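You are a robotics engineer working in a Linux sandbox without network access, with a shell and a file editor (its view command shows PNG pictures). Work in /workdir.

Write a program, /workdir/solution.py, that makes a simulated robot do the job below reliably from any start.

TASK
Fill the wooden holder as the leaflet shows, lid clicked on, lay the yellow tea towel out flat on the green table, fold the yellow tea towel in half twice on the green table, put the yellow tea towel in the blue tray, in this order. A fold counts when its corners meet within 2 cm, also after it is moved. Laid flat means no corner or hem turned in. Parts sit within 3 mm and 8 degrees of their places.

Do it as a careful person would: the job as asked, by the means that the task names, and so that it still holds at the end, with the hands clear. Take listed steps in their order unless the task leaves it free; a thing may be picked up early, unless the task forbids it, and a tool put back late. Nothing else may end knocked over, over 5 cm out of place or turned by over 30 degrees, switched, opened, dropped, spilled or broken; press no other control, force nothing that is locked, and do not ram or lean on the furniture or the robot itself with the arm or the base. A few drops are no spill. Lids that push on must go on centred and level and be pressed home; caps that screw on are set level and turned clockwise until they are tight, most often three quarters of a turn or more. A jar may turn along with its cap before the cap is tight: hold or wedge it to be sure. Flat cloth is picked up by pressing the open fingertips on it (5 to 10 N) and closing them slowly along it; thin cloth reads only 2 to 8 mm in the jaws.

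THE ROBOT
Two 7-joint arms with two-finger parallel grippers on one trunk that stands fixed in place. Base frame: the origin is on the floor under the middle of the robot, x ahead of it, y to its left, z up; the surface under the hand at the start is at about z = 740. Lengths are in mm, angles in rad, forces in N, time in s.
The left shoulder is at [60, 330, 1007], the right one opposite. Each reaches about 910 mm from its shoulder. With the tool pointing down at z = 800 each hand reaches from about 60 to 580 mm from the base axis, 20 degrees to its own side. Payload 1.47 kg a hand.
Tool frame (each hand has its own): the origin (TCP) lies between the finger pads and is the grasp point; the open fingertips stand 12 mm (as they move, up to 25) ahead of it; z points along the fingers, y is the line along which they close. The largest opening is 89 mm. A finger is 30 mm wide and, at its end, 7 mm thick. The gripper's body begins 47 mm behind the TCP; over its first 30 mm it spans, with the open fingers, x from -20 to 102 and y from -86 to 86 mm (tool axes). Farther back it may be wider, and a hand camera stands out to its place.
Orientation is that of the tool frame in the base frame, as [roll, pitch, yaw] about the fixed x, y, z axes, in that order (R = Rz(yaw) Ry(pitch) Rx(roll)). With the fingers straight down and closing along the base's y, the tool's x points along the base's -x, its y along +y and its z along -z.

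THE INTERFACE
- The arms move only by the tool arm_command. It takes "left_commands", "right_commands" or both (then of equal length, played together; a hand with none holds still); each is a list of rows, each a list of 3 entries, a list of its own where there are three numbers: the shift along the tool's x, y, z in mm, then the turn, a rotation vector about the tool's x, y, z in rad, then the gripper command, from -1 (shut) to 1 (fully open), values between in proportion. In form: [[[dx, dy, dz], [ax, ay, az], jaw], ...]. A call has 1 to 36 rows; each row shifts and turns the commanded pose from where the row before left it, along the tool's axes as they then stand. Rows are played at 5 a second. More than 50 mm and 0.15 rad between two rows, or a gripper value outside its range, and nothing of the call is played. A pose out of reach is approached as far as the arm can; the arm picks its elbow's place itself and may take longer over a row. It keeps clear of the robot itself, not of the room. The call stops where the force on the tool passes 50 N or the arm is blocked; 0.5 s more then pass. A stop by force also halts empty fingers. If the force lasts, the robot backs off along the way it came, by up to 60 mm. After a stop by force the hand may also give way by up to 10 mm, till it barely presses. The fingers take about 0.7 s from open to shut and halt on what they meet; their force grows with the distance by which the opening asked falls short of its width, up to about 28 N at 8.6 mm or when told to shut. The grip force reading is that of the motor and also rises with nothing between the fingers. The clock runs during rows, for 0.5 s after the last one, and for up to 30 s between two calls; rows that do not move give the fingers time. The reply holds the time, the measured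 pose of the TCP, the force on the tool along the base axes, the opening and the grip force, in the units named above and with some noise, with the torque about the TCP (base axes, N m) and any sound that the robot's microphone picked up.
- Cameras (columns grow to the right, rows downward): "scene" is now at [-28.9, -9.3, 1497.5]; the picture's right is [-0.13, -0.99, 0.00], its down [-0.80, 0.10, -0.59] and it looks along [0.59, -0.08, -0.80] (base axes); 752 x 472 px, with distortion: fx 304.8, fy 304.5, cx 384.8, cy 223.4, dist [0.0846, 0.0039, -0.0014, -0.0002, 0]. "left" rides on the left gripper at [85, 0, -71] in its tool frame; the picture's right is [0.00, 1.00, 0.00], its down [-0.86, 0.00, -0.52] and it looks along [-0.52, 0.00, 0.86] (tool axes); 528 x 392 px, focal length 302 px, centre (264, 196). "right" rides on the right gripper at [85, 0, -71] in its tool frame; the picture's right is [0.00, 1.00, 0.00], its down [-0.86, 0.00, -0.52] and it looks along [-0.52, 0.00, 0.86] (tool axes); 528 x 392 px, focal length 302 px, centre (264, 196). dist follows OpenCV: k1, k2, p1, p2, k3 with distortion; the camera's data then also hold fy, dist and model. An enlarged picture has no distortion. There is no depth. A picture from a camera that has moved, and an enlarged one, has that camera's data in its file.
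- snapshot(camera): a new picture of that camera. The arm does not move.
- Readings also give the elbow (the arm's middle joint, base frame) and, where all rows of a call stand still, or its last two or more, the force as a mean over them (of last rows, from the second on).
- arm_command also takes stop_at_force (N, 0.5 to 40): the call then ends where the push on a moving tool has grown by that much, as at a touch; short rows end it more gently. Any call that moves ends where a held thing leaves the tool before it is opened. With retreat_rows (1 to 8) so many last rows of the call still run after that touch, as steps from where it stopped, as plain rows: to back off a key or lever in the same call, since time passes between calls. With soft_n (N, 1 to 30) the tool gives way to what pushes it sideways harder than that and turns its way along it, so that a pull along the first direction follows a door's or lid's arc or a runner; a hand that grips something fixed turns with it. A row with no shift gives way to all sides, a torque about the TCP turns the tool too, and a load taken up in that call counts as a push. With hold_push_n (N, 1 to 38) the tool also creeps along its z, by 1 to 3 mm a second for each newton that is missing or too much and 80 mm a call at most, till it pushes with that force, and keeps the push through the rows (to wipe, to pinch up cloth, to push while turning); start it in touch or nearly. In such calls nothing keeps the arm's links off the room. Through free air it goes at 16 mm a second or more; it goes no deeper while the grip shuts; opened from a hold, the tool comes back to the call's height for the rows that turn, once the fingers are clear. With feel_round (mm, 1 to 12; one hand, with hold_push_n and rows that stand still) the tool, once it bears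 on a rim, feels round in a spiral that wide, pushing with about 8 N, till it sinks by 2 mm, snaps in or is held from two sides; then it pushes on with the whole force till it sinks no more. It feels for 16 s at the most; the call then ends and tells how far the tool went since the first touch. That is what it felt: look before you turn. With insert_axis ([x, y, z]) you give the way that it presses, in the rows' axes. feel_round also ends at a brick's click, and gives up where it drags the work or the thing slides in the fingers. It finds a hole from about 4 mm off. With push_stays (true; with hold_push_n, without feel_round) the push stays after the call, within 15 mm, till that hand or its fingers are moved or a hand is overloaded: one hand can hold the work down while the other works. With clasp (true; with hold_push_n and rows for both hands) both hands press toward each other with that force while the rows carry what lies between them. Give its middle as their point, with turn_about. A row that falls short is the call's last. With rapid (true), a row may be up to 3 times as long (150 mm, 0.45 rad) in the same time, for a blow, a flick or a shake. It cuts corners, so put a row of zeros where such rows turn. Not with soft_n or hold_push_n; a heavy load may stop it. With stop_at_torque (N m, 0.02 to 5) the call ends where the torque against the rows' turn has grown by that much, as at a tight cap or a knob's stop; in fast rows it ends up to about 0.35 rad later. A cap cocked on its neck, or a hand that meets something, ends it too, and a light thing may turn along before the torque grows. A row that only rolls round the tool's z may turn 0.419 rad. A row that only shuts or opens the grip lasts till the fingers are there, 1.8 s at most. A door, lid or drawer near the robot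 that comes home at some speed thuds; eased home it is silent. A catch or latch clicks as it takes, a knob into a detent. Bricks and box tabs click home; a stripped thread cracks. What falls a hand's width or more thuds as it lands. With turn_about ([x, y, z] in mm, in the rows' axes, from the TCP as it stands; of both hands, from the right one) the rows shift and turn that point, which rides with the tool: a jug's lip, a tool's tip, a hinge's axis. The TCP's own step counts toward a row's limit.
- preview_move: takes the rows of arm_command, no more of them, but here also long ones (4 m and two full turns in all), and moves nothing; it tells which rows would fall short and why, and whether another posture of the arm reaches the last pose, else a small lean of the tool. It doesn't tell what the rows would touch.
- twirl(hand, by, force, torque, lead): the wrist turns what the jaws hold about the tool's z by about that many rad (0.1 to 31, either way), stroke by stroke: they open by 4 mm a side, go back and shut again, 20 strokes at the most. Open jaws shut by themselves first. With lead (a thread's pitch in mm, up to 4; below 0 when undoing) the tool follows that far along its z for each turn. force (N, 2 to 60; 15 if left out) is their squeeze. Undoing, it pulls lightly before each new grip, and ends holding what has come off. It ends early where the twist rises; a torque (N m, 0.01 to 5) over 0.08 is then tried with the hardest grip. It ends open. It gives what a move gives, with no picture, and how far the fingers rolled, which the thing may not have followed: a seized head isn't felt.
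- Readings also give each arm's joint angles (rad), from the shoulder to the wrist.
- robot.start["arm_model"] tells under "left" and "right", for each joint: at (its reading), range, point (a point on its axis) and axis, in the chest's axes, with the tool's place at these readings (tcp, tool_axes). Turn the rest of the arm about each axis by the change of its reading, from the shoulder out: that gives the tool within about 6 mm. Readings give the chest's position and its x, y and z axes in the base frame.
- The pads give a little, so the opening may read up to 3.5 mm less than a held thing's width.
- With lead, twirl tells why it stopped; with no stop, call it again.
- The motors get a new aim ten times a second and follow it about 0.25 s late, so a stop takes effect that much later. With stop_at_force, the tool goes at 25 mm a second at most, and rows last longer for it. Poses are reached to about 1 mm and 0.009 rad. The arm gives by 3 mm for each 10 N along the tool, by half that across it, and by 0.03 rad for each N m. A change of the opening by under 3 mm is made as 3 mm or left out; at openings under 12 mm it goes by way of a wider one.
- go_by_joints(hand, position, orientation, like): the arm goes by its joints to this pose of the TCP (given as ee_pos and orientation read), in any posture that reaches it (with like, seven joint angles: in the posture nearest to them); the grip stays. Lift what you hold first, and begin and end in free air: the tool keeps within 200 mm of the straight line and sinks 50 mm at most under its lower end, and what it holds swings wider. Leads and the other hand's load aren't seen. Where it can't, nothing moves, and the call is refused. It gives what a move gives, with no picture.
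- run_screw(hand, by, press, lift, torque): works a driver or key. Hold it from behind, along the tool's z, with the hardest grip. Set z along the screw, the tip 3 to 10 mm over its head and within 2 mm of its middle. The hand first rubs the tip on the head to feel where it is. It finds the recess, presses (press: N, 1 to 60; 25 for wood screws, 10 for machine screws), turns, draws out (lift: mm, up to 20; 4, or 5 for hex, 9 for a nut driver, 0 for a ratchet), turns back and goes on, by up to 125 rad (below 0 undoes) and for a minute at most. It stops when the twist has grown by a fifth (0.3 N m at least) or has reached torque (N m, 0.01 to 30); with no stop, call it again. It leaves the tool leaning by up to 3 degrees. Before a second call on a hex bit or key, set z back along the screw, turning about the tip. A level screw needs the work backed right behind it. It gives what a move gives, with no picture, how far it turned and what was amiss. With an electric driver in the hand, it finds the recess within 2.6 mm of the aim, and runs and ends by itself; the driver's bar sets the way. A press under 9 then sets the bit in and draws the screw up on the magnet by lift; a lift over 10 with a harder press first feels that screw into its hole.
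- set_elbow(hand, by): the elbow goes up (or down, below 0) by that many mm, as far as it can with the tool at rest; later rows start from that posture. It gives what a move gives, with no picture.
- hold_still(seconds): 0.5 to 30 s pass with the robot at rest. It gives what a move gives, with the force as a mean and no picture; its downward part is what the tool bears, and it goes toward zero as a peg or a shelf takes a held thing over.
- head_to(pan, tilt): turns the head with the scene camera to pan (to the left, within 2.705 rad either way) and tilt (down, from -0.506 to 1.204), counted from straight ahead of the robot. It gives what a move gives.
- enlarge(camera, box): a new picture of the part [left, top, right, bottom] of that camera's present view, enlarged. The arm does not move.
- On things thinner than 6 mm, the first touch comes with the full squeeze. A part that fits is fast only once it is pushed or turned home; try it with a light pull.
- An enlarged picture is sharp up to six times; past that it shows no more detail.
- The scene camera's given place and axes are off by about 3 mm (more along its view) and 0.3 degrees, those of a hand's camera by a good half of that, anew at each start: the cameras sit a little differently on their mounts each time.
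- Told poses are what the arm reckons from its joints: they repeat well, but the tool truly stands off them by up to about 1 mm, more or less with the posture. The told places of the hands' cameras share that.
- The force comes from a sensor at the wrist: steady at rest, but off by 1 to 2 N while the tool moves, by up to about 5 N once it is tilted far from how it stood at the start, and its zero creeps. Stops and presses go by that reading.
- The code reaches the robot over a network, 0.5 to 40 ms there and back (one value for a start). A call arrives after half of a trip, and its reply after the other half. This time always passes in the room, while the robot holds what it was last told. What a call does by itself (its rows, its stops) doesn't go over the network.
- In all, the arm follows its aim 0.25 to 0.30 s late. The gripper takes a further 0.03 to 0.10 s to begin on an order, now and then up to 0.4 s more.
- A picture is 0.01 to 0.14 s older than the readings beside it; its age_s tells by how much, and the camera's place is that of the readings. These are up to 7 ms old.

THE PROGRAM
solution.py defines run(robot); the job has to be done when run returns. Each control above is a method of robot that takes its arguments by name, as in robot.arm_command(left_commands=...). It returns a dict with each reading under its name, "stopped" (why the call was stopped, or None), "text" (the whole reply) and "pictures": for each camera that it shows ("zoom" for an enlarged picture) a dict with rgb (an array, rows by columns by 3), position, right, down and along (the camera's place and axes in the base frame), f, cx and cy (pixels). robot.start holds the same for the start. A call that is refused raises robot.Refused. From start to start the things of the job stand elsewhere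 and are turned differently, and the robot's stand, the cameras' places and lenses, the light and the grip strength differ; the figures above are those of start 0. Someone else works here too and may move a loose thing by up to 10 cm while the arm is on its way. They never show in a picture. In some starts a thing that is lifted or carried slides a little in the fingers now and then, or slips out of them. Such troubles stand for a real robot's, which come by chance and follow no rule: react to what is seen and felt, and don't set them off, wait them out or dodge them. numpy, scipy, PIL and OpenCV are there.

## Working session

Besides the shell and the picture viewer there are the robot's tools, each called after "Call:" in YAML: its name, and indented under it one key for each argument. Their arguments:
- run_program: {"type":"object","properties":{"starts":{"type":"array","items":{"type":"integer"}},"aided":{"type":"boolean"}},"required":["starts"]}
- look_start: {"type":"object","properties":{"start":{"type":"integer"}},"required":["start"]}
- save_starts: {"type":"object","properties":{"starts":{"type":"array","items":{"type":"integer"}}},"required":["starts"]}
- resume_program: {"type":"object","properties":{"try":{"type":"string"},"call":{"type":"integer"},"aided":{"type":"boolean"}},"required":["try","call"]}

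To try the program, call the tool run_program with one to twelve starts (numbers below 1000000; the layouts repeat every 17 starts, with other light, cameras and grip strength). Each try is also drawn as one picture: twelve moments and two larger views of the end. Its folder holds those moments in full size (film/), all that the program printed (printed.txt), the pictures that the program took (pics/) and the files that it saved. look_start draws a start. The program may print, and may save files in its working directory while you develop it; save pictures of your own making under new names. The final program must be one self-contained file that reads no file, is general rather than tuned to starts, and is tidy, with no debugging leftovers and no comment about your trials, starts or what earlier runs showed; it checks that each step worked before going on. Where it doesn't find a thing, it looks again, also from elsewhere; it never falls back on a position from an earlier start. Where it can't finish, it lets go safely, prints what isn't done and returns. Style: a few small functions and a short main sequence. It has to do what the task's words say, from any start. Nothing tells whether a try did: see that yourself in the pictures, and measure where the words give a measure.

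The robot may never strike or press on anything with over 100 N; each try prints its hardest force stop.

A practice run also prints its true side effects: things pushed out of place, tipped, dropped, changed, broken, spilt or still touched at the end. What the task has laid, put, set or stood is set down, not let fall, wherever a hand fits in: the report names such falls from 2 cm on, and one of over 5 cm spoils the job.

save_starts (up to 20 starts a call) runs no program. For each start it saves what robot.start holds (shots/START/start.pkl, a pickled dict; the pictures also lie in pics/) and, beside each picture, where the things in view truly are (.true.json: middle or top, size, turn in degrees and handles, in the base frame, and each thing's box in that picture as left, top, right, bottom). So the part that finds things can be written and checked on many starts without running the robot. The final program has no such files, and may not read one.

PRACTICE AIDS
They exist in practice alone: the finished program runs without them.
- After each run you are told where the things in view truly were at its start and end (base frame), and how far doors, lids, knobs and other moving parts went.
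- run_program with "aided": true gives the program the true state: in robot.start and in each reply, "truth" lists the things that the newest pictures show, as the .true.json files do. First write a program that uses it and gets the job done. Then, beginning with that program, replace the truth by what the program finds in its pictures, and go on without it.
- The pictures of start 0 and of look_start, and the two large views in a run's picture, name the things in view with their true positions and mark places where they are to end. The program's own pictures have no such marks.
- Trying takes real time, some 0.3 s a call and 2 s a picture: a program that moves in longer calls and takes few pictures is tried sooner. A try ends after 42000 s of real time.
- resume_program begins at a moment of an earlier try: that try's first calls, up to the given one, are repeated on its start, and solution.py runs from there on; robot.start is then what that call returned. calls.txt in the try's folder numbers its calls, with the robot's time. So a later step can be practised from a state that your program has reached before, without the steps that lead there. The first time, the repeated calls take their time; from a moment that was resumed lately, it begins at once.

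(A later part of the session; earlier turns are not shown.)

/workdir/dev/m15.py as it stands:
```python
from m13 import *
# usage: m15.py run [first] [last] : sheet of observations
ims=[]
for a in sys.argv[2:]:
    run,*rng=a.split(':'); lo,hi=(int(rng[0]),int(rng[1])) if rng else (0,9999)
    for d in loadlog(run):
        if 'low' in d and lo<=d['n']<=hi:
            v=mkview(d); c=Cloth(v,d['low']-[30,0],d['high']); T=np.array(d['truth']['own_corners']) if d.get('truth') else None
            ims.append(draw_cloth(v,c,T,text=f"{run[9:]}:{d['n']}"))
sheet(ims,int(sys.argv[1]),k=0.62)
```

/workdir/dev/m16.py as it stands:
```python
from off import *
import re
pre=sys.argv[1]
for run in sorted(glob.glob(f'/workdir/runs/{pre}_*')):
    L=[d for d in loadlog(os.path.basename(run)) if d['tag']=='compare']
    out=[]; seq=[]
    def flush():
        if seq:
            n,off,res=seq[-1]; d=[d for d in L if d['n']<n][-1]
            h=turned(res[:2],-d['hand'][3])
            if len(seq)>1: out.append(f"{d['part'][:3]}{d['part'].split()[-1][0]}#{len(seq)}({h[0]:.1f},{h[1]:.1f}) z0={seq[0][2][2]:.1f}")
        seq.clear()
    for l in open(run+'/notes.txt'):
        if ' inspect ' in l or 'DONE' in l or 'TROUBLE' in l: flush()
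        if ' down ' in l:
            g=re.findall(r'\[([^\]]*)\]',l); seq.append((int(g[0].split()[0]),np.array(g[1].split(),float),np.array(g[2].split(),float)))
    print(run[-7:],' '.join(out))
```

Call:
run_program:
  starts: [0,1,3,4,6,7,9,10,13]
  aided: true

```text
start 0: the program ran to its end; ended at 780 s after 466 calls; force stops 0; side effects: none; picture: runs/010_start0/film.png
truly, at the start (base frame, mm): wooden holder middle [677.0, 350.0, 769.0], turned 92.0 degrees; large pastry ring middle [560.0, 301.0, 748.0], turned 103.0 degrees; medium pastry ring middle [438.0, 254.0, 748.0], turned -90.0 degrees; small pastry ring middle [553.0, 500.0, 748.0], turned -46.0 degrees; tiny pastry ring middle [488.0, 334.0, 748.0], turned 146.0 degrees; round cake stamp middle [470.0, 419.0, 765.0], turned -35.0 degrees; square cake stamp middle [625.0, 127.0, 765.0], turned 79.0 degrees; triangular cake stamp middle [478.0, 477.0, 765.0], turned 80.0 degrees; oblong cake stamp middle [435.0, 347.0, 765.0], turned 64.0 degrees; dye pot middle [578.0, 381.0, 755.0], turned -71.0 degrees; dye pot lid middle [553.0, 166.0, 746.0], turned 74.0 degrees; yellow tea towel middle [661.0, -109.0, 762.0], its own corners [[556.0, -128.0, 741.0], [653.0, -205.0, 741.0], [801.0, -85.0, 741.0], [674.0, 2.0, 766.0]], 20% lying open; green table top [715.0, -50.0, 740.0], turned -90.0 degrees; tray top [600.0, -458.0, 744.0], turned -81.0 degrees
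truly, at the end (base frame, mm): wooden holder middle [677.0, 351.0, 769.0], turned 92.0 degrees; large pastry ring middle [679.0, 272.0, 766.0], turned 101.0 degrees; medium pastry ring middle [679.0, 273.0, 776.0], turned -84.0 degrees; small pastry ring middle [679.0, 273.0, 786.0], turned -70.0 degrees; tiny pastry ring middle [679.0, 273.0, 796.0], turned 140.0 degrees; round cake stamp middle [702.0, 333.0, 775.0], turned -46.0 degrees; square cake stamp middle [653.0, 331.0, 775.0], turned 92.0 degrees; triangular cake stamp middle [698.0, 385.0, 775.0], turned 91.0 degrees; yellow tea towel middle [790.0, -70.0, 755.0], its own corners [[685.0, 67.0, 762.0], [780.0, -9.0, 741.0], [774.0, -311.0, 767.0], [769.0, -58.0, 741.0]], 20% lying open; green table top [715.0, -50.0, 740.0], turned -90.0 degrees; tray top [600.0, -458.0, 744.0], turned -81.0 degrees; holder leaflet middle [928.0, 275.0, 873.0], turned -86.0 degrees; blue tray middle [600.0, -458.0, 752.0], turned -81.0 degrees
the towel does not lie flat

start 1: the program ran to its end; ended at 458 s after 323 calls; force stops 0; side effects: none; picture: runs/010_start1/film.png
truly, at the start (base frame, mm): wooden holder middle [656.0, 262.0, 769.0], turned -85.0 degrees; large pastry ring middle [508.0, 341.0, 748.0], turned -175.0 degrees; medium pastry ring middle [394.0, 538.0, 748.0], turned 17.0 degrees; small pastry ring middle [486.0, 130.0, 748.0], turned 95.0 degrees; tiny pastry ring middle [547.0, 471.0, 748.0], turned 55.0 degrees; round cake stamp middle [461.0, 425.0, 765.0], turned 66.0 degrees; square cake stamp middle [559.0, 185.0, 765.0], turned 27.0 degrees; triangular cake stamp middle [427.0, 334.0, 765.0], turned -67.0 degrees; oblong cake stamp middle [418.0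, 231.0, 765.0], turned 119.0 degrees; dye pot middle [356.0, 446.0, 755.0], turned 173.0 degrees; dye pot lid middle [505.0, 551.0, 746.0], turned 38.0 degrees; yellow tea towel middle [574.0, -35.0, 758.0], its own corners [[475.0, -40.0, 741.0], [525.0, -146.0, 755.0], [757.0, 0.0, 741.0], [674.0, 132.0, 743.0]], 32% lying open; green table top [665.0, 0.0, 740.0], turned -90.0 degrees; tray top [617.0, -296.0, 744.0], turned -106.0 degrees; blue tray middle [617.0, -296.0, 752.0], turned -106.0 degrees; holder leaflet middle [851.0, 328.0, 873.0], turned -85.0 degrees
truly, at the end (base frame, mm): wooden holder middle [656.0, 262.0, 769.0], turned -85.0 degrees; large pastry ring middle [648.0, 340.0, 766.0], turned -87.0 degrees; medium pastry ring middle [649.0, 340.0, 776.0], turned -13.0 degrees; small pastry ring middle [648.0, 340.0, 786.0], turned 122.0 degrees; tiny pastry ring middle [649.0, 340.0, 796.0], turned 39.0 degrees; yellow tea towel middle [607.0, -325.0, 757.0], its own corners [[372.0, -254.0, 741.0], [473.0, -279.0, 745.0], [635.0, -417.0, 770.0], [718.0, -281.0, 776.0]], 31% lying open; green table top [665.0, 0.0, 740.0], turned -90.0 degrees; tray top [612.0, -292.0, 744.0], turned -106.0 degrees; blue tray middle [612.0, -292.0, 752.0], turned -106.0 degrees
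the towel does not lie flat

start 3: the program ran to its end; ended at 701 s after 400 calls; force stops 0; side effects: none; picture: runs/010_start3/film.png
truly, at the start (base frame, mm): wooden holder middle [616.0, 383.0, 769.0], turned -88.0 degrees; large pastry ring middle [535.0, 178.0, 748.0], turned 67.0 degrees; medium pastry ring middle [455.0, 448.0, 748.0], turned 98.0 degrees; small pastry ring middle [446.0, 347.0, 748.0], turned -110.0 degrees; tiny pastry ring middle [418.0, 45.0, 748.0], turned -39.0 degrees; round cake stamp middle [367.0, 176.0, 765.0], turned 137.0 degrees; square cake stamp middle [359.0, 238.0, 765.0], turned -94.0 degrees; triangular cake stamp middle [361.0, 501.0, 765.0], turned 8.0 degrees; oblong cake stamp middle [356.0, 353.0, 765.0], turned 80.0 degrees; dye pot middle [342.0, 431.0, 755.0], turned -58.0 degrees; dye pot lid middle [288.0, 270.0, 746.0], turned -104.0 degrees; yellow tea towel middle [490.0, -31.0, 759.0], its own corners [[401.0, -83.0, 741.0], [493.0, -152.0, 749.0], [631.0, 34.0, 741.0], [475.0, 99.0, 741.0]], 27% lying open; green table top [615.0, -50.0, 740.0], turned -90.0 degrees; tray top [488.0, -502.0, 744.0], turned -84.0 degrees
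truly, at the end (base frame, mm): wooden holder middle [616.0, 383.0, 769.0], turned -87.0 degrees; triangular cake stamp middle [589.0, 352.0, 775.0], turned 33.0 degrees; oblong cake stamp middle [642.0, 350.0, 775.0], turned 92.0 degrees; dye pot middle [619.0, 296.0, 765.0], turned -75.0 degrees; dye pot lid middle [619.0, 296.0, 781.0], turned -81.0 degrees; yellow tea towel middle [611.0, -57.0, 749.0], its own corners [[744.0, -216.0, 752.0], [437.0, -200.0, 743.0], [691.0, 130.0, 746.0], [616.0, 12.0, 752.0]], 52% lying open; green table top [615.0, -50.0, 740.0], turned -90.0 degrees; tray top [488.0, -502.0, 744.0], turned -84.0 degrees; holder leaflet middle [810.0, 294.0, 873.0], turned -83.0 degrees; blue tray middle [488.0, -502.0, 752.0], turned -84.0 degrees
the towel does not lie flat

start 4: the program ran to its end; ended at 735 s after 432 calls; force stops 0; side effects: none; picture: runs/010_start4/film.png
truly, at the start (base frame, mm): wooden holder middle [765.0, 327.0, 769.0], turned -93.0 degrees; large pastry ring middle [594.0, 322.0, 748.0], turned -74.0 degrees; medium pastry ring middle [524.0, 179.0, 748.0], turned -94.0 degrees; small pastry ring middle [561.0, 510.0, 748.0], turned 23.0 degrees; tiny pastry ring middle [485.0, 248.0, 748.0], turned 26.0 degrees; round cake stamp middle [583.0, 433.0, 765.0], turned 172.0 degrees; square cake stamp middle [667.0, 309.0, 765.0], turned -38.0 degrees; triangular cake stamp middle [490.0, 520.0, 765.0], turned 100.0 degrees; oblong cake stamp middle [728.0, 510.0, 765.0], turned -168.0 degrees; dye pot middle [591.0, 163.0, 755.0], turned 86.0 degrees; dye pot lid middle [473.0, 441.0, 746.0], turned 11.0 degrees; yellow tea towel middle [622.0, -20.0, 759.0], its own corners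 [[523.0, -49.0, 741.0], [606.0, -118.0, 741.0], [767.0, 27.0, 741.0], [594.0, 87.0, 741.0]], 26% lying open; green table top [765.0, 0.0, 740.0], turned -90.0 degrees; tray top [620.0, -292.0, 744.0], turned -108.0 degrees; blue tray middle [620.0, -292.0, 752.0], turned -108.0 degrees
truly, at the end (base frame, mm): wooden holder middle [764.0, 327.0, 769.0], turned -92.0 degrees; triangular cake stamp middle [733.0, 298.0, 775.0], turned 28.0 degrees; dye pot middle [760.0, 241.0, 765.0], turned 101.0 degrees; yellow tea towel middle [524.0, -226.0, 753.0], its own corners [[456.0, 44.0, 741.0], [672.0, -128.0, 757.0], [476.0, -493.0, 741.0], [672.0, -316.0, 766.0]], 51% lying open; green table top [765.0, 0.0, 740.0], turned -90.0 degrees; tray top [586.0, -225.0, 744.0], turned -83.0 degrees; blue tray middle [586.0, -225.0, 752.0], turned -83.0 degrees
the towel does not lie flat

start 6: the program ran to its end; ended at 585 s after 393 calls; force stops 0; side effects: ms towel is still touched; picture: runs/010_start6/film.png
truly, at the start (base frame, mm): wooden holder middle [591.0, 251.0, 769.0], turned 79.0 degrees; large pastry ring middle [430.0, 303.0, 748.0], turned -78.0 degrees; medium pastry ring middle [523.0, 474.0, 748.0], turned -172.0 degrees; small pastry ring middle [358.0, 222.0, 748.0], turned -178.0 degrees; tiny pastry ring middle [348.0, 100.0, 748.0], turned 161.0 degrees; round cake stamp middle [417.0, 371.0, 765.0], turned -101.0 degrees; square cake stamp middle [365.0, 152.0, 765.0], turned -107.0 degrees; triangular cake stamp middle [339.0, 298.0, 765.0], turned -110.0 degrees; oblong cake stamp middle [417.0, 153.0, 765.0], turned -70.0 degrees; dye pot middle [321.0, 424.0, 755.0], turned -70.0 degrees; dye pot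 lid middle [290.0, 217.0, 746.0], turned 85.0 degrees; yellow tea towel middle [443.0, -94.0, 760.0], its own corners [[332.0, -105.0, 741.0], [401.0, -201.0, 741.0], [599.0, -102.0, 741.0], [473.0, 30.0, 741.0]], 29% lying open; green table top [615.0, -50.0, 740.0], turned -90.0 degrees; tray top [600.0, -350.0, 744.0], turned -115.0 degrees; blue tray middle [600.0, -350.0, 752.0], turned -115.0 degrees; holder leaflet middle [809.0, 316.0, 873.0], turned -93.0 degrees
truly, at the end (base frame, mm): wooden holder middle [590.0, 252.0, 769.0], turned 79.0 degrees; large pastry ring middle [575.0, 176.0, 766.0], turned -63.0 degrees; medium pastry ring middle [575.0, 176.0, 776.0], turned 150.0 degrees; small pastry ring middle [574.0, 176.0, 786.0], turned -175.0 degrees; tiny pastry ring middle [574.0, 176.0, 796.0], turned -131.0 degrees; round cake stamp middle [611.0, 230.0, 775.0], turned -118.0 degrees; square cake stamp middle [562.0, 240.0, 775.0], turned -101.0 degrees; triangular cake stamp middle [625.0, 277.0, 775.0], turned -161.0 degrees; oblong cake stamp middle [573.0, 291.0, 775.0], turned -101.0 degrees; dye pot middle [606.0, 338.0, 765.0], turned -102.0 degrees; dye pot lid middle [606.0, 338.0, 781.0], turned 89.0 degrees; yellow tea towel middle [447.0, -4.0, 748.0], its own corners [[491.0, -185.0, 742.0], [556.0, 117.0, 755.0], [546.0, 132.0, 753.0], [478.0, -133.0, 744.0]], 40% lying open; green table top [615.0, -50.0, 740.0], turned -90.0 degrees; tray top [600.0, -350.0, 744.0], turned -115.0 degrees; holder leaflet middle [836.0, 315.0, 873.0], turned -86.0 degrees
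flat

start 7: the program ran to its end; ended at 310 s after 261 calls; force stops 0; side effects: none; picture: runs/010_start7/film.png
truly, at the start (base frame, mm): wooden holder middle [655.0, 288.0, 769.0], turned -87.0 degrees; large pastry ring middle [518.0, 339.0, 748.0], turned -12.0 degrees; medium pastry ring middle [620.0, 485.0, 748.0], turned -125.0 degrees; small pastry ring middle [537.0, 260.0, 748.0], turned 1.0 degrees; tiny pastry ring middle [466.0, 82.0, 748.0], turned -48.0 degrees; round cake stamp middle [461.0, 535.0, 765.0], turned 40.0 degrees; square cake stamp middle [398.0, 301.0, 765.0], turned 178.0 degrees; triangular cake stamp middle [429.0, 451.0, 765.0], turned 13.0 degrees; oblong cake stamp middle [399.0, 365.0, 765.0], turned 41.0 degrees; dye pot middle [366.0, 153.0, 755.0], turned 34.0 degrees; dye pot lid middle [506.0, 171.0, 746.0], turned -120.0 degrees; yellow tea towel middle [587.0, -55.0, 759.0], its own corners [[485.0, -65.0, 741.0], [556.0, -154.0, 770.0], [728.0, -47.0, 741.0], [652.0, 78.0, 741.0]], 26% lying open; green table top [665.0, 0.0, 740.0], turned -90.0 degrees; tray top [534.0, -362.0, 744.0], turned -99.0 degrees; blue tray middle [534.0, -362.0, 752.0], turned -99.0 degrees
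truly, at the end (base frame, mm): wooden holder middle [655.0, 288.0, 769.0], turned -87.0 degrees; large pastry ring middle [651.0, 367.0, 766.0], turned -8.0 degrees; medium pastry ring middle [650.0, 366.0, 776.0], turned -139.0 degrees; small pastry ring middle [651.0, 366.0, 786.0], turned 13.0 degrees; tiny pastry ring middle [651.0, 366.0, 796.0], turned -12.0 degrees; round cake stamp middle [629.0, 305.0, 775.0], turned 15.0 degrees; square cake stamp middle [680.0, 308.0, 775.0], turned -177.0 degrees; triangular cake stamp middle [629.0, 256.0, 775.0], turned 33.0 degrees; oblong cake stamp middle [682.0, 256.0, 775.0], turned 93.0 degrees; dye pot middle [659.0, 202.0, 765.0], turned 67.0 degrees; dye pot lid middle [659.0, 202.0, 781.0], turned -98.0 degrees; yellow tea towel middle [587.0, -55.0, 759.0], its own corners [[485.0, -65.0, 741.0], [556.0, -154.0, 770.0], [728.0, -47.0, 741.0], [652.0, 78.0, 741.0]], 26% lying open; green table top [665.0, 0.0, 740.0], turned -90.0 degrees; tray top [534.0, -362.0, 744.0], turned -99.0 degrees; blue tray middle [534.0, -362.0, 752.0], turned -99.0 degrees
the towel does not lie flat

start 9: the program ran to its end; ended at 486 s after 343 calls; force stops 0; side effects: ms towel is still touched; picture: runs/010_start9/film.png
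truly, at the start (base frame, mm): wooden holder middle [761.0, 284.0, 769.0], turned -91.0 degrees; large pastry ring middle [627.0, 208.0, 748.0], turned -57.0 degrees; medium pastry ring middle [519.0, 405.0, 748.0], turned 91.0 degrees; small pastry ring middle [566.0, 86.0, 748.0], turned 103.0 degrees; tiny pastry ring middle [548.0, 252.0, 748.0], turned 161.0 degrees; round cake stamp middle [507.0, 479.0, 765.0], turned -123.0 degrees; square cake stamp middle [448.0, 356.0, 765.0], turned 57.0 degrees; triangular cake stamp middle [667.0, 336.0, 765.0], turned -136.0 degrees; oblong cake stamp middle [586.0, 393.0, 765.0], turned 99.0 degrees; dye pot middle [662.0, 474.0, 755.0], turned -25.0 degrees; dye pot lid middle [487.0, 265.0, 746.0], turned -109.0 degrees; yellow tea towel middle [717.0, -80.0, 760.0], its own corners [[635.0, -123.0, 741.0], [722.0, -200.0, 752.0], [864.0, -25.0, 741.0], [720.0, 72.0, 741.0]], 28% lying open; green table top [765.0, -50.0, 740.0], turned -90.0 degrees; tray top [605.0, -466.0, 744.0], turned -91.0 degrees
truly, at the end (base frame, mm): wooden holder middle [760.0, 285.0, 769.0], turned -91.0 degrees; large pastry ring middle [761.0, 362.0, 766.0], turned -42.0 degrees; medium pastry ring middle [761.0, 363.0, 776.0], turned 84.0 degrees; small pastry ring middle [761.0, 362.0, 786.0], turned 131.0 degrees; tiny pastry ring middle [761.0, 363.0, 796.0], turned 172.0 degrees; round cake stamp middle [736.0, 303.0, 775.0], turned -142.0 degrees; square cake stamp middle [785.0, 302.0, 775.0], turned 89.0 degrees; triangular cake stamp middle [737.0, 251.0, 775.0], turned -91.0 degrees; oblong cake stamp middle [785.0, 250.0, 775.0], turned 90.0 degrees; dye pot middle [759.0, 198.0, 765.0], turned -35.0 degrees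; dye pot lid middle [759.0, 198.0, 781.0], turned -103.0 degrees; yellow tea towel middle [532.0, -158.0, 758.0], its own corners [[545.0, -22.0, 878.0], [471.0, -270.0, 747.0], [683.0, -320.0, 742.0], [681.0, -9.0, 741.0]], 53% lying open; green table top [765.0, -50.0, 740.0], turned -90.0 degrees; tray top [605.0, -466.0, 744.0], turned -91.0 degrees; blue tray middle [605.0, -466.0, 752.0], turned -91.0 degrees
flat

start 10: the program ran to its end; ended at 612 s after 391 calls; force stops 0; side effects: none; picture: runs/010_start10/film.png
truly, at the start (base frame, mm): wooden holder middle [767.0, 304.0, 769.0], turned -89.0 degrees; large pastry ring middle [685.0, 87.0, 748.0], turned -65.0 degrees; medium pastry ring middle [553.0, 75.0, 748.0], turned 56.0 degrees; small pastry ring middle [632.0, 283.0, 748.0], turned -10.0 degrees; tiny pastry ring middle [460.0, 15.0, 748.0], turned -58.0 degrees; round cake stamp middle [613.0, 360.0, 765.0], turned -69.0 degrees; square cake stamp middle [530.0, 313.0, 765.0], turned 70.0 degrees; triangular cake stamp middle [458.0, 381.0, 765.0], turned 121.0 degrees; oblong cake stamp middle [526.0, 242.0, 765.0], turned -163.0 degrees; dye pot middle [459.0, 300.0, 755.0], turned -99.0 degrees; dye pot lid middle [606.0, 428.0, 746.0], turned 73.0 degrees; yellow tea towel middle [652.0, -126.0, 760.0], its own corners [[578.0, -207.0, 741.0], [672.0, -240.0, 741.0], [771.0, -30.0, 741.0], [622.0, 39.0, 741.0]], 30% lying open; green table top [765.0, -100.0, 740.0], turned -90.0 degrees; tray top [668.0, -534.0, 744.0], turned -95.0 degrees
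truly, at the end (base frame, mm): wooden holder middle [767.0, 304.0, 769.0], turned -88.0 degrees; large pastry ring middle [764.0, 382.0, 766.0], turned -5.0 degrees; medium pastry ring middle [764.0, 381.0, 776.0], turned 88.0 degrees; small pastry ring middle [765.0, 381.0, 786.0], turned -1.0 degrees; tiny pastry ring middle [764.0, 381.0, 796.0], turned -12.0 degrees; round cake stamp middle [741.0, 320.0, 775.0], turned -71.0 degrees; square cake stamp middle [791.0, 322.0, 775.0], turned 91.0 degrees; triangular cake stamp middle [738.0, 265.0, 775.0], turned 152.0 degrees; oblong cake stamp middle [793.0, 270.0, 775.0], turned -88.0 degrees; dye pot middle [768.0, 217.0, 765.0], turned -96.0 degrees; dye pot lid middle [768.0, 217.0, 781.0], turned 66.0 degrees; yellow tea towel middle [826.0, -225.0, 751.0], its own corners [[766.0, -349.0, 741.0], [704.0, -247.0, 741.0], [879.0, 7.0, 741.0], [710.0, -199.0, 741.0]], 31% lying open; green table top [765.0, -100.0, 740.0], turned -90.0 degrees; tray top [668.0, -534.0, 744.0], turned -95.0 degrees
the towel is out of reach

start 13: the program ran to its end; ended at 761 s after 460 calls; force stops 1, the hardest at 55 N; side effects: none; picture: runs/010_start13/film.png
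truly, at the start (base frame, mm): wooden holder middle [575.0, 172.0, 769.0], turned -92.0 degrees; large pastry ring middle [336.0, 275.0, 748.0], turned 72.0 degrees; medium pastry ring middle [525.0, 387.0, 748.0], turned -121.0 degrees; small pastry ring middle [417.0, 167.0, 748.0], turned -6.0 degrees; tiny pastry ring middle [307.0, 21.0, 748.0], turned -160.0 degrees; round cake stamp middle [404.0, 232.0, 765.0], turned 107.0 degrees; square cake stamp middle [472.0, 242.0, 765.0], turned 146.0 degrees; triangular cake stamp middle [478.0, 134.0, 765.0], turned 110.0 degrees; oblong cake stamp middle [453.0, 80.0, 765.0], turned -33.0 degrees; dye pot middle [354.0, 393.0, 755.0], turned -160.0 degrees; dye pot lid middle [445.0, 350.0, 746.0], turned 121.0 degrees; yellow tea towel middle [535.0, -128.0, 759.0], its own corners [[452.0, -205.0, 741.0], [564.0, -243.0, 741.0], [671.0, -49.0, 743.0], [504.0, 4.0, 741.0]], 30% lying open; green table top [615.0, -100.0, 740.0], turned -90.0 degrees; tray top [546.0, -438.0, 744.0], turned -91.0 degrees; blue tray middle [546.0, -438.0, 752.0], turned -91.0 degrees
truly, at the end (base frame, mm): wooden holder middle [574.0, 172.0, 769.0], turned -92.0 degrees; large pastry ring middle [576.0, 250.0, 766.0], turned 73.0 degrees; medium pastry ring middle [576.0, 251.0, 776.0], turned -136.0 degrees; small pastry ring middle [576.0, 250.0, 786.0], turned 22.0 degrees; tiny pastry ring middle [577.0, 250.0, 796.0], turned -118.0 degrees; round cake stamp middle [549.0, 191.0, 775.0], turned 122.0 degrees; square cake stamp middle [601.0, 189.0, 775.0], turned 178.0 degrees; triangular cake stamp middle [545.0, 135.0, 775.0], turned 149.0 degrees; oblong cake stamp middle [599.0, 137.0, 775.0], turned -91.0 degrees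; dye pot middle [571.0, 86.0, 765.0], turned -170.0 degrees; dye pot lid middle [571.0, 86.0, 781.0], turned 117.0 degrees; yellow tea towel middle [525.0, -157.0, 744.0], its own corners [[734.0, -24.0, 741.0], [740.0, -305.0, 742.0], [294.0, -300.0, 741.0], [316.0, -85.0, 741.0]], 78% lying open; green table top [615.0, -100.0, 740.0], turned -90.0 degrees; tray top [546.0, -439.0, 744.0], turned -91.0 degrees; holder leaflet middle [789.0, 198.0, 873.0], turned -76.0 degrees; blue tray middle [546.0, -439.0, 752.0], turned -91.0 degrees
the towel does not lie flat
```

```bash
cd /workdir/dev; python3 m16.py 010; cat > m18.py <<'EOF'
import sys,re,glob,collections
pre=sys.argv[1]; stat=collections.defaultdict(list)
for run in sorted(glob.glob(f'/workdir/runs/{pre}_*')):
    out=[]; q=0; on=False
    for l in open(run+'/notes.txt'):
        m=re.match(r'\[(\d+) (\d+)s\] +(\S+) ?(.*)',l)
        if not m: continue
        n,t,k,r=m.groups(); w=r.split()
        if k in('OBSERVE','FOLD1','FOLD2','TRAY'): out.append(f'\n  {n} {k[0]}{k[-1]} a{w[1]}')
        elif k=='pinch': q=float(re.search(r'\] ([\d.]+) ',r).group(1))
        elif k=='PINCHED':
            out.append(f'{w[0][0]}{q:.1f}{"+" if w[4]=="ok" else "-"}')
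            if q>.3: stat[tuple(w[1:4])].append(w[4]=='ok')
        elif k=='stretched': out.append('S%d'%float(w[0]))
        elif k in('LOST','NOT','stopped','TROUBLE'): out.append(k+n)
    print(run[-7:],' '.join(out).replace('\n  ','| '))
for k in sorted(stat): print(k,sum(stat[k]),'/',len(stat[k]))
EOF
python3 m18.py 010; python3 m15.py 8 010_start0 010_start1 010_start3 010_start4
```

```text
_start0 squs#2(0.5,-0.9) z0=7.9 obls#15(1.8,0.1) z0=11.1 dyep#4(-1.5,1.2) z0=6.1
_start1 rous#4(-1.1,0.7) z0=7.6 tris#2(0.2,-0.1) z0=8.0
start10 obls#3(-0.0,-0.2) z0=8.1
start13 rous#8(-0.5,0.1) z0=7.0
_start3 
_start4 obls#3(-0.1,0.5) z0=7.9
_start6 
_start7 
_start9 tinr#3(-0.2,0.9) z0=3.3 tris#8(-0.6,-0.2) z0=7.9
_start0 | 269 OE a32 l0.1+ r0.2+ S433 | 296 OE a75 r0.0+ l0.8+ S384 | 322 OE a75 r0.6+ NOT331 | 338 OE a78 r0.6+ l0.4+ S244 | 365 OE a124 r0.7+ l0.2- l0.2+ S228 | 398 OE a123 l0.7+ r0.7+ S231 | 424 OE a128 r0.7+ l0.6+ LOST437 | 445 OE a36 l0.0+ r0.2+ S327 TROUBLE466
_start1 | 240 OE a46 NOT242 | 245 OE a46 NOT247 | 250 OE a46 NOT252 | 255 OE a46 NOT257 | 260 OE a46 NOT262 | 265 OE a46 r0.0+ l0.6+ LOST278 | 287 OE a39 l0.1+ NOT296 | 303 OE a40 l0.2+ r0.1+ stopped316 S147 TROUBLE323
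start10 | 262 OE a44 r0.0+ l0.7- l0.7+ S348 | 295 OE a98 l0.6+ NOT304 | 311 OE a97 l0.1+ r0.6+ S267 | 338 OE a128 r0.8+ l0.7+ S230 LOST355 | 364 OE a38 l0.2+ r0.1+ S326 | 391 OE a49 TROUBLE391
start13 | 236 OE a44 l0.2+ NOT245 | 252 OE a47 l0.3+ r0.0+ S535 | 278 OE a83 l0.2- l0.2+ r0.5+ S265 | 312 OE a139 l0.7+ r0.8+ S255 | 338 OE a113 r0.7+ l0.1+ S192 | 364 OE a90 r0.7- r0.7+ l0.3+ stopped385 S172 | 399 OE a92 r0.6+ l0.5+ S511 | 425 OE a83 l0.1+ r0.6- r0.6- r0.6+ S236 TROUBLE460
_start3 | 208 OE a42 l0.2+ r0.1+ S181 | 234 OE a52 r0.8+ l0.2+ S390 | 260 OE a124 l0.3+ r0.5+ LOST274 | 283 OE a39 l0.4+ r0.1+ S178 | 309 OE a51 l0.7+ NOT318 | 325 OE a51 l0.2+ r0.3+ S320 | 352 OE a89 r0.2+ l0.7- l0.7+ LOST372 | 380 OE a30 l0.1+ r0.6+ S195 TROUBLE400
_start4 | 214 OE a36 r0.2+ l0.2+ S506 | 241 OE a85 r0.2+ l0.6+ LOST254 | 263 OE a37 NOT265 | 268 OE a37 r0.1- r0.1+ l0.1- l0.1- l0.1+ S310 | 317 OE a88 r0.7+ l0.3+ S251 | 343 OE a83 r0.2- r0.2+ l0.1+ S400 | 376 OE a122 l0.2+ r0.4+ S521 | 402 OE a73 l0.1+ r0.4- r0.4- r0.4- NOT430 TROUBLE432
_start6 | 263 OE a42 r0.1+ l0.1+ S371 | 289 OE a62 l0.7+ r0.4- r0.4+ S531 | 322 OE a87 r0.1+ l0.6+ S221 | 349 OE a141 r0.2- r0.2+ l0.2+ | 384 F1 a62 l0.2+ NOT393 TROUBLE393
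_start7 | 224 OE a40 NOT226 | 229 OE a40 NOT231 | 234 OE a40 NOT236 | 239 OE a40 NOT241 | 244 OE a40 NOT246 | 249 OE a40 NOT251 | 254 OE a40 NOT256 | 259 OE a40 NOT261 TROUBLE261
_start9 | 271 OE a43 l0.7+ r0.1+ S434 | 297 OE a82 l0.5+ r0.4+ S237 | 324 OE a140 l0.2+ r0.2+ LOST343 TROUBLE343
('30', '26', '6') 5 / 6
('30', '26', '9') 3 / 3
('40', '30', '6') 4 / 6
('40', '30', '9') 8 / 10
('44', '36', '6') 4 / 4
('44', '36', '9') 8 / 12
('60', '38', '6') 6 / 6
('60', '38', '9') 3 / 3
```

View /workdir/view/m.png

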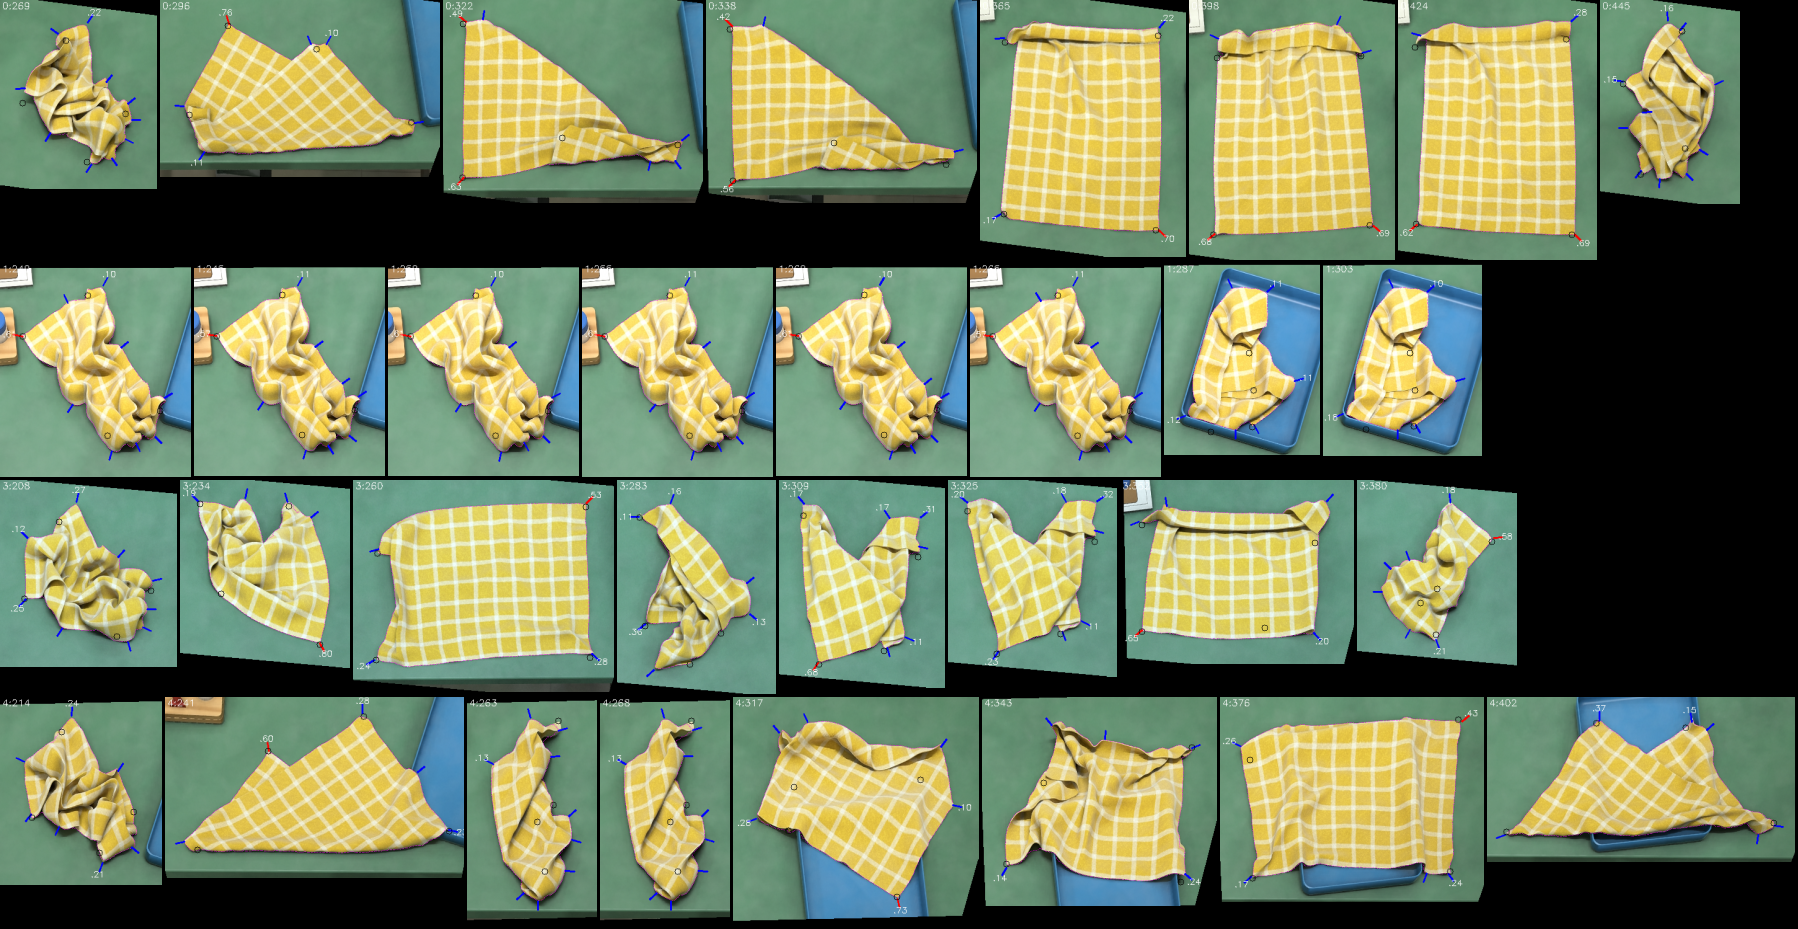

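```bash
cd /workdir; ls dev; wc -l dev/*.py | tail -50; cat dev/build.sh; ls runs | tail -20
```

```text
base.py
build.sh
cloth.py
cloth0.py
dbg.py
e1.py
e2.py
e3.py
e4.py
e5.py
explib.py
fit.py
holder.py
kin.py
m1.py
m10.py
m11.py
m12.py
m13.py
m14.py
m15.py
m16.py
m17.py
m18.py
m2.py
m3.py
m4.py
m5.py
m6.py
m7.py
m8.py
m9.py
mock.py
mont.py
off.py
parts.py
towel.py
   237 dev/base.py
    92 dev/cloth.py
   140 dev/cloth0.py
    43 dev/dbg.py
    26 dev/e1.py
    34 dev/e2.py
    10 dev/e3.py
    14 dev/e4.py
    23 dev/e5.py
    74 dev/explib.py
   103 dev/fit.py
   347 dev/holder.py
    34 dev/kin.py
    29 dev/m1.py
    43 dev/m10.py
     9 dev/m11.py
    23 dev/m12.py
    31 dev/m13.py
     8 dev/m14.py
    10 dev/m15.py
    17 dev/m16.py
    19 dev/m17.py
    17 dev/m18.py
    51 dev/m2.py
    20 dev/m3.py
    36 dev/m4.py
    10 dev/m5.py
     9 dev/m6.py
     5 dev/m7.py
    15 dev/m8.py
    28 dev/m9.py
    38 dev/mock.py
    16 dev/mont.py
    36 dev/off.py
   247 dev/parts.py
   324 dev/towel.py
  2218 total
cd /workdir/dev; cat base.py fit.py parts.py holder.py cloth.py towel.py dbg.py $1 > ../solution.py; python3 -m py_compile ../solution.py
009_start1
009_start10
009_start11
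009_start13
009_start14
009_start2
009_start3
009_start4
009_start6
009_start7
009_start9
010_start0
010_start1
010_start10
010_start13
010_start3
010_start4
010_start6
010_start7
010_start9
```

```bash
cd /workdir; cat dev/base.py
```

```text
from dataclasses import dataclass
from itertools import permutations, product

import cv2
import numpy as np
from scipy import ndimage
from scipy.optimize import least_squares
from scipy.spatial.transform import Rotation

TABLE = 740.0
SHOULDER = {"left": np.array([60.0, 330.0]), "right": np.array([60.0, -330.0])}
SIDE = {"left": 1, "right": -1}
OTHER = {"left": "right", "right": "left"}
FULL_GAP = 89.0


def finger_reach(gap):
    """How far the fingertips stand ahead of the TCP at this opening."""
    return np.interp(gap, [0, 15, 30, 50, 70, 89], [24.5, 25.2, 24.8, 22.9, 18.6, 12.3])


class Trouble(Exception):
    """A step cannot be finished."""


# ---------------------------------------------------------------- geometry

def unit(v):
    return np.asarray(v, float) / (np.linalg.norm(v) + 1e-9)


def heading(angle):
    return np.array([np.cos(angle), np.sin(angle)])


def angle_of(v):
    return np.arctan2(v[1], v[0])


def wrap(angle, period=2 * np.pi):
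    return (angle + period / 2) % period - period / 2


def turned(points, angle):
    c, s = np.cos(angle), np.sin(angle)
    return np.asarray(points, float) @ np.array([[c, s], [-s, c]])


def at_height(points, z):
    points = np.asarray(points, float)
    return np.concatenate([points, np.broadcast_to(z, points.shape[:-1])[..., None]], -1)


def pose(xy, z, turn, lean=(0, 0)):
    """A hand pose: place, heading of the camera's side, and the fingers' lean from straight down."""
    return np.array([xy[0], xy[1], z, turn, lean[0], lean[1]], float)


def frame(p):
    return (Rotation.from_rotvec([p[5], -p[4], 0]) * Rotation.from_euler("z", p[3])).as_matrix()


def pose_of(place, axes, near_turn):
    lean = -unit(axes[:2, 2]) * np.arccos(np.clip(axes[2, 2], -1, 1))
    turn = angle_of(Rotation.from_rotvec([-lean[1], lean[0], 0]).apply(axes[:, 0]))
    return pose(place, place[2], near_turn + wrap(turn - near_turn), lean)


def tool_axes(p):
    return frame(p) * [1, -1, -1]


def placed(p, points):
    return p[:3] + np.asarray(points, float) @ frame(p).T


def carried(p, old, new):
    """Where pose p comes to be when something fixed to it goes from pose old to pose new."""
    change = frame(new) @ frame(old).T
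    return pose_of(new[:3] + change @ (p - old)[:3], change @ frame(p), p[3] + new[3] - old[3])


def raised(p, by):
    return p + [0, 0, by, 0, 0, 0]


def bearing(hand, xy):
    """The heading at which the wrist is in the middle of its range."""
    return angle_of(np.asarray(xy[:2]) - SHOULDER[hand])


def in_reach(hand, p, spare=15):
    """Whether the wrist is near enough to the shoulder at this pose."""
    fingers = tool_axes(p)[:, 2]
    flange = p[:3] - 247 * fingers - at_height(SHOULDER[hand], 1007)
    along = flange @ fingers
    return np.hypot(along, np.linalg.norm(flange - along * fingers) - 76) < 645 - spare


def upright(hand, xy, z, turn=None, least=0.0):
    """A pose in reach, with the fingers as near to upright as may be."""
    outward = bearing(hand, xy)
    turn = outward if turn is None else outward + wrap(turn - outward)
    for lean in np.arange(least, 1.0, 0.025):
        p = pose(xy, z, turn, lean * heading(outward))
        if in_reach(hand, p):
            break
    return p


def tips_at(p, place, gap):
    """The pose p shifted so that the fingertips are at the place."""
    return p + np.r_[place - placed(p, [0, 0, -finger_reach(gap)]), 0, 0, 0]


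# ---------------------------------------------------------------- cameras

class View:
    """A picture with its camera."""

    def __init__(self, picture):
        self.rgb = picture["rgb"]
        self.eye = np.array(picture["position"], float)
        axes = np.array([picture["right"], picture["down"], picture["along"]], float)
        self.axes = Rotation.from_matrix(axes).as_matrix()
        self.focal = np.array([picture["f"], picture.get("fy", picture["f"])])
        self.centre = np.array([picture["cx"], picture["cy"]]) - 0.5
        self.k1 = picture["dist"][0] if "dist" in picture else 0.0

    def pixels(self, points):
        local = (np.asarray(points, float) - self.eye) @ self.axes.T
        flat = local[..., :2] / np.maximum(local[..., 2:], 1.0)
        return self.centre + self.focal * flat * (1 + self.k1 * (flat ** 2).sum(-1, keepdims=True))

    def on_plane(self, pixels, z):
        flat = (np.asarray(pixels, float) - self.centre) / self.focal
        flat = flat / (1 + self.k1 * (flat ** 2).sum(-1, keepdims=True))
        rays = at_height(flat, 1.0) @ self.axes
        return self.eye[:2] + rays[..., :2] * (z - self.eye[2]) / rays[..., 2:]


# ---------------------------------------------------------------- the robot

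class Rig:
    """The robot, moved by absolute poses and finger gaps."""

    def __init__(self, robot):
        self.robot = robot
        self.state = robot.start
        self.gap = {hand: FULL_GAP if self.width(hand) > 80 else 0.0 for hand in SIDE}
        self.sounds, self.parked = [], set()
        self.scene_error = np.zeros(3)

    def width(self, hand):
        return self.state[hand + "_grip_width"]

    def force(self, hand):
        return np.array(self.state[hand + "_contact_force"])

    def pose(self, hand):
        place = self.state[hand + "_ee_pos"]
        axes = Rotation.from_euler("xyz", self.state[hand + "_orientation"]).as_matrix()
        wrist = bearing(hand, place) + SIDE[hand] * self.state[hand + "_joint angles"][6]
        return pose_of(place, axes * [1, -1, -1], wrist)

    def play(self, paths, **options):
        """Plays lists of (pose, gap), one entry a row; tells whether the robot stopped early."""
        rows = {}
        for hand, path in paths.items():
            last, rows[hand] = self.pose(hand), []
            for p, gap in path:
                axes = tool_axes(last)
                turn = Rotation.from_matrix(axes.T @ tool_axes(p)).as_rotvec()
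                jaw = float(np.clip(2 * gap / FULL_GAP - 1, -1, 1))
                rows[hand].append([((p - last)[:3] @ axes).round(4).tolist(), turn.round(6).tolist(), jaw])
                last = p
        for first in range(0, len(path), 36):
            commands = {hand + "_commands": rows[hand][first:first + 36] for hand in rows}
            self.state = self.robot.arm_command(**commands, **options)
            self.parked -= set(paths)
            self.sounds += [line for line in self.state["text"].splitlines() if line.startswith("heard")]
            self.gap.update({hand: paths[hand][first:first + 36][-1][1] for hand in paths})
            if self.state["stopped"]:
                return True
        return False

    def move(self, goals, gap=None, step=45.0, rest=0, **options):
        """Takes each hand in goals through its pose or list of poses, all hands in step."""
        legs = {hand: np.vstack([self.pose(hand), goal]) for hand, goal in goals.items()}
        paths = {hand: [] for hand in goals}
        for spans in zip(*(np.diff(leg, axis=0) for leg in legs.values())):
            count = max(max(np.linalg.norm(s[:3]) / step, (abs(s[3]) + np.linalg.norm(s[4:])) / 0.14) for s in spans)
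            count = max(1, int(np.ceil(count)))
            for (hand, path), span in zip(paths.items(), spans):
                start = path[-1] if path else legs[hand][0]
                path += [start + span * k / count for k in range(1, count + 1)]
        return self.play({hand: [(p, self.gap[hand] if gap is None else gap) for p in path + path[-1:] * rest]
                          for hand, path in paths.items()}, **options)

    def rise(self, hand, z=TABLE + 130):
        now = self.pose(hand)
        if now[2] < z - 5:
            self.move({hand: upright(hand, now, z, now[3])})

    def look(self, hand, xy, height):
        """The hand camera's view from above a place, with the fingers open."""
        self.rise(hand)
        self.move({hand: upright(hand, xy, TABLE + height)}, gap=FULL_GAP, rest=1)
        return self.view(hand)

    def park(self, hand):
        """Takes an empty hand out of the head's view of the table."""
        if hand in self.parked:
            return
        self.rise(hand)
        self.parked.add(hand)
        goal = pose((270, 540 * SIDE[hand]), 1020, 0.8 * SIDE[hand])
        self.state = self.robot.go_by_joints(
            hand=hand, position=goal[:3].tolist(), like=[-0.8, -0.6, 0, 2.5, 0, 1.25, 0],
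            orientation=Rotation.from_matrix(tool_axes(goal)).as_euler("xyz").tolist())

    def corrected(self, camera, picture):
        view = View(picture)
        view.eye -= self.scene_error * (camera == "scene")
        return view

    def view(self, camera):
        return self.corrected(camera, self.robot.snapshot(camera=camera)["pictures"][camera])

    def close_view(self, camera, whole, points):
        """An enlarged picture that just holds the points; whole is a present view of that camera."""
        pixels = whole.pixels(points).reshape(-1, 2)
        size = np.array(whole.rgb.shape[1::-1])
        half = size / 2 * np.clip((np.ptp(pixels, axis=0) / size).max(), 1 / 6, 1)
        middle = np.clip((pixels.min(0) + pixels.max(0)) / 2, half, size - half)
        box = [int(round(v)) for v in (*(middle - half), *(middle + half))]
        return self.corrected(camera, self.robot.enlarge(camera=camera, box=box)["pictures"]["zoom"])
```

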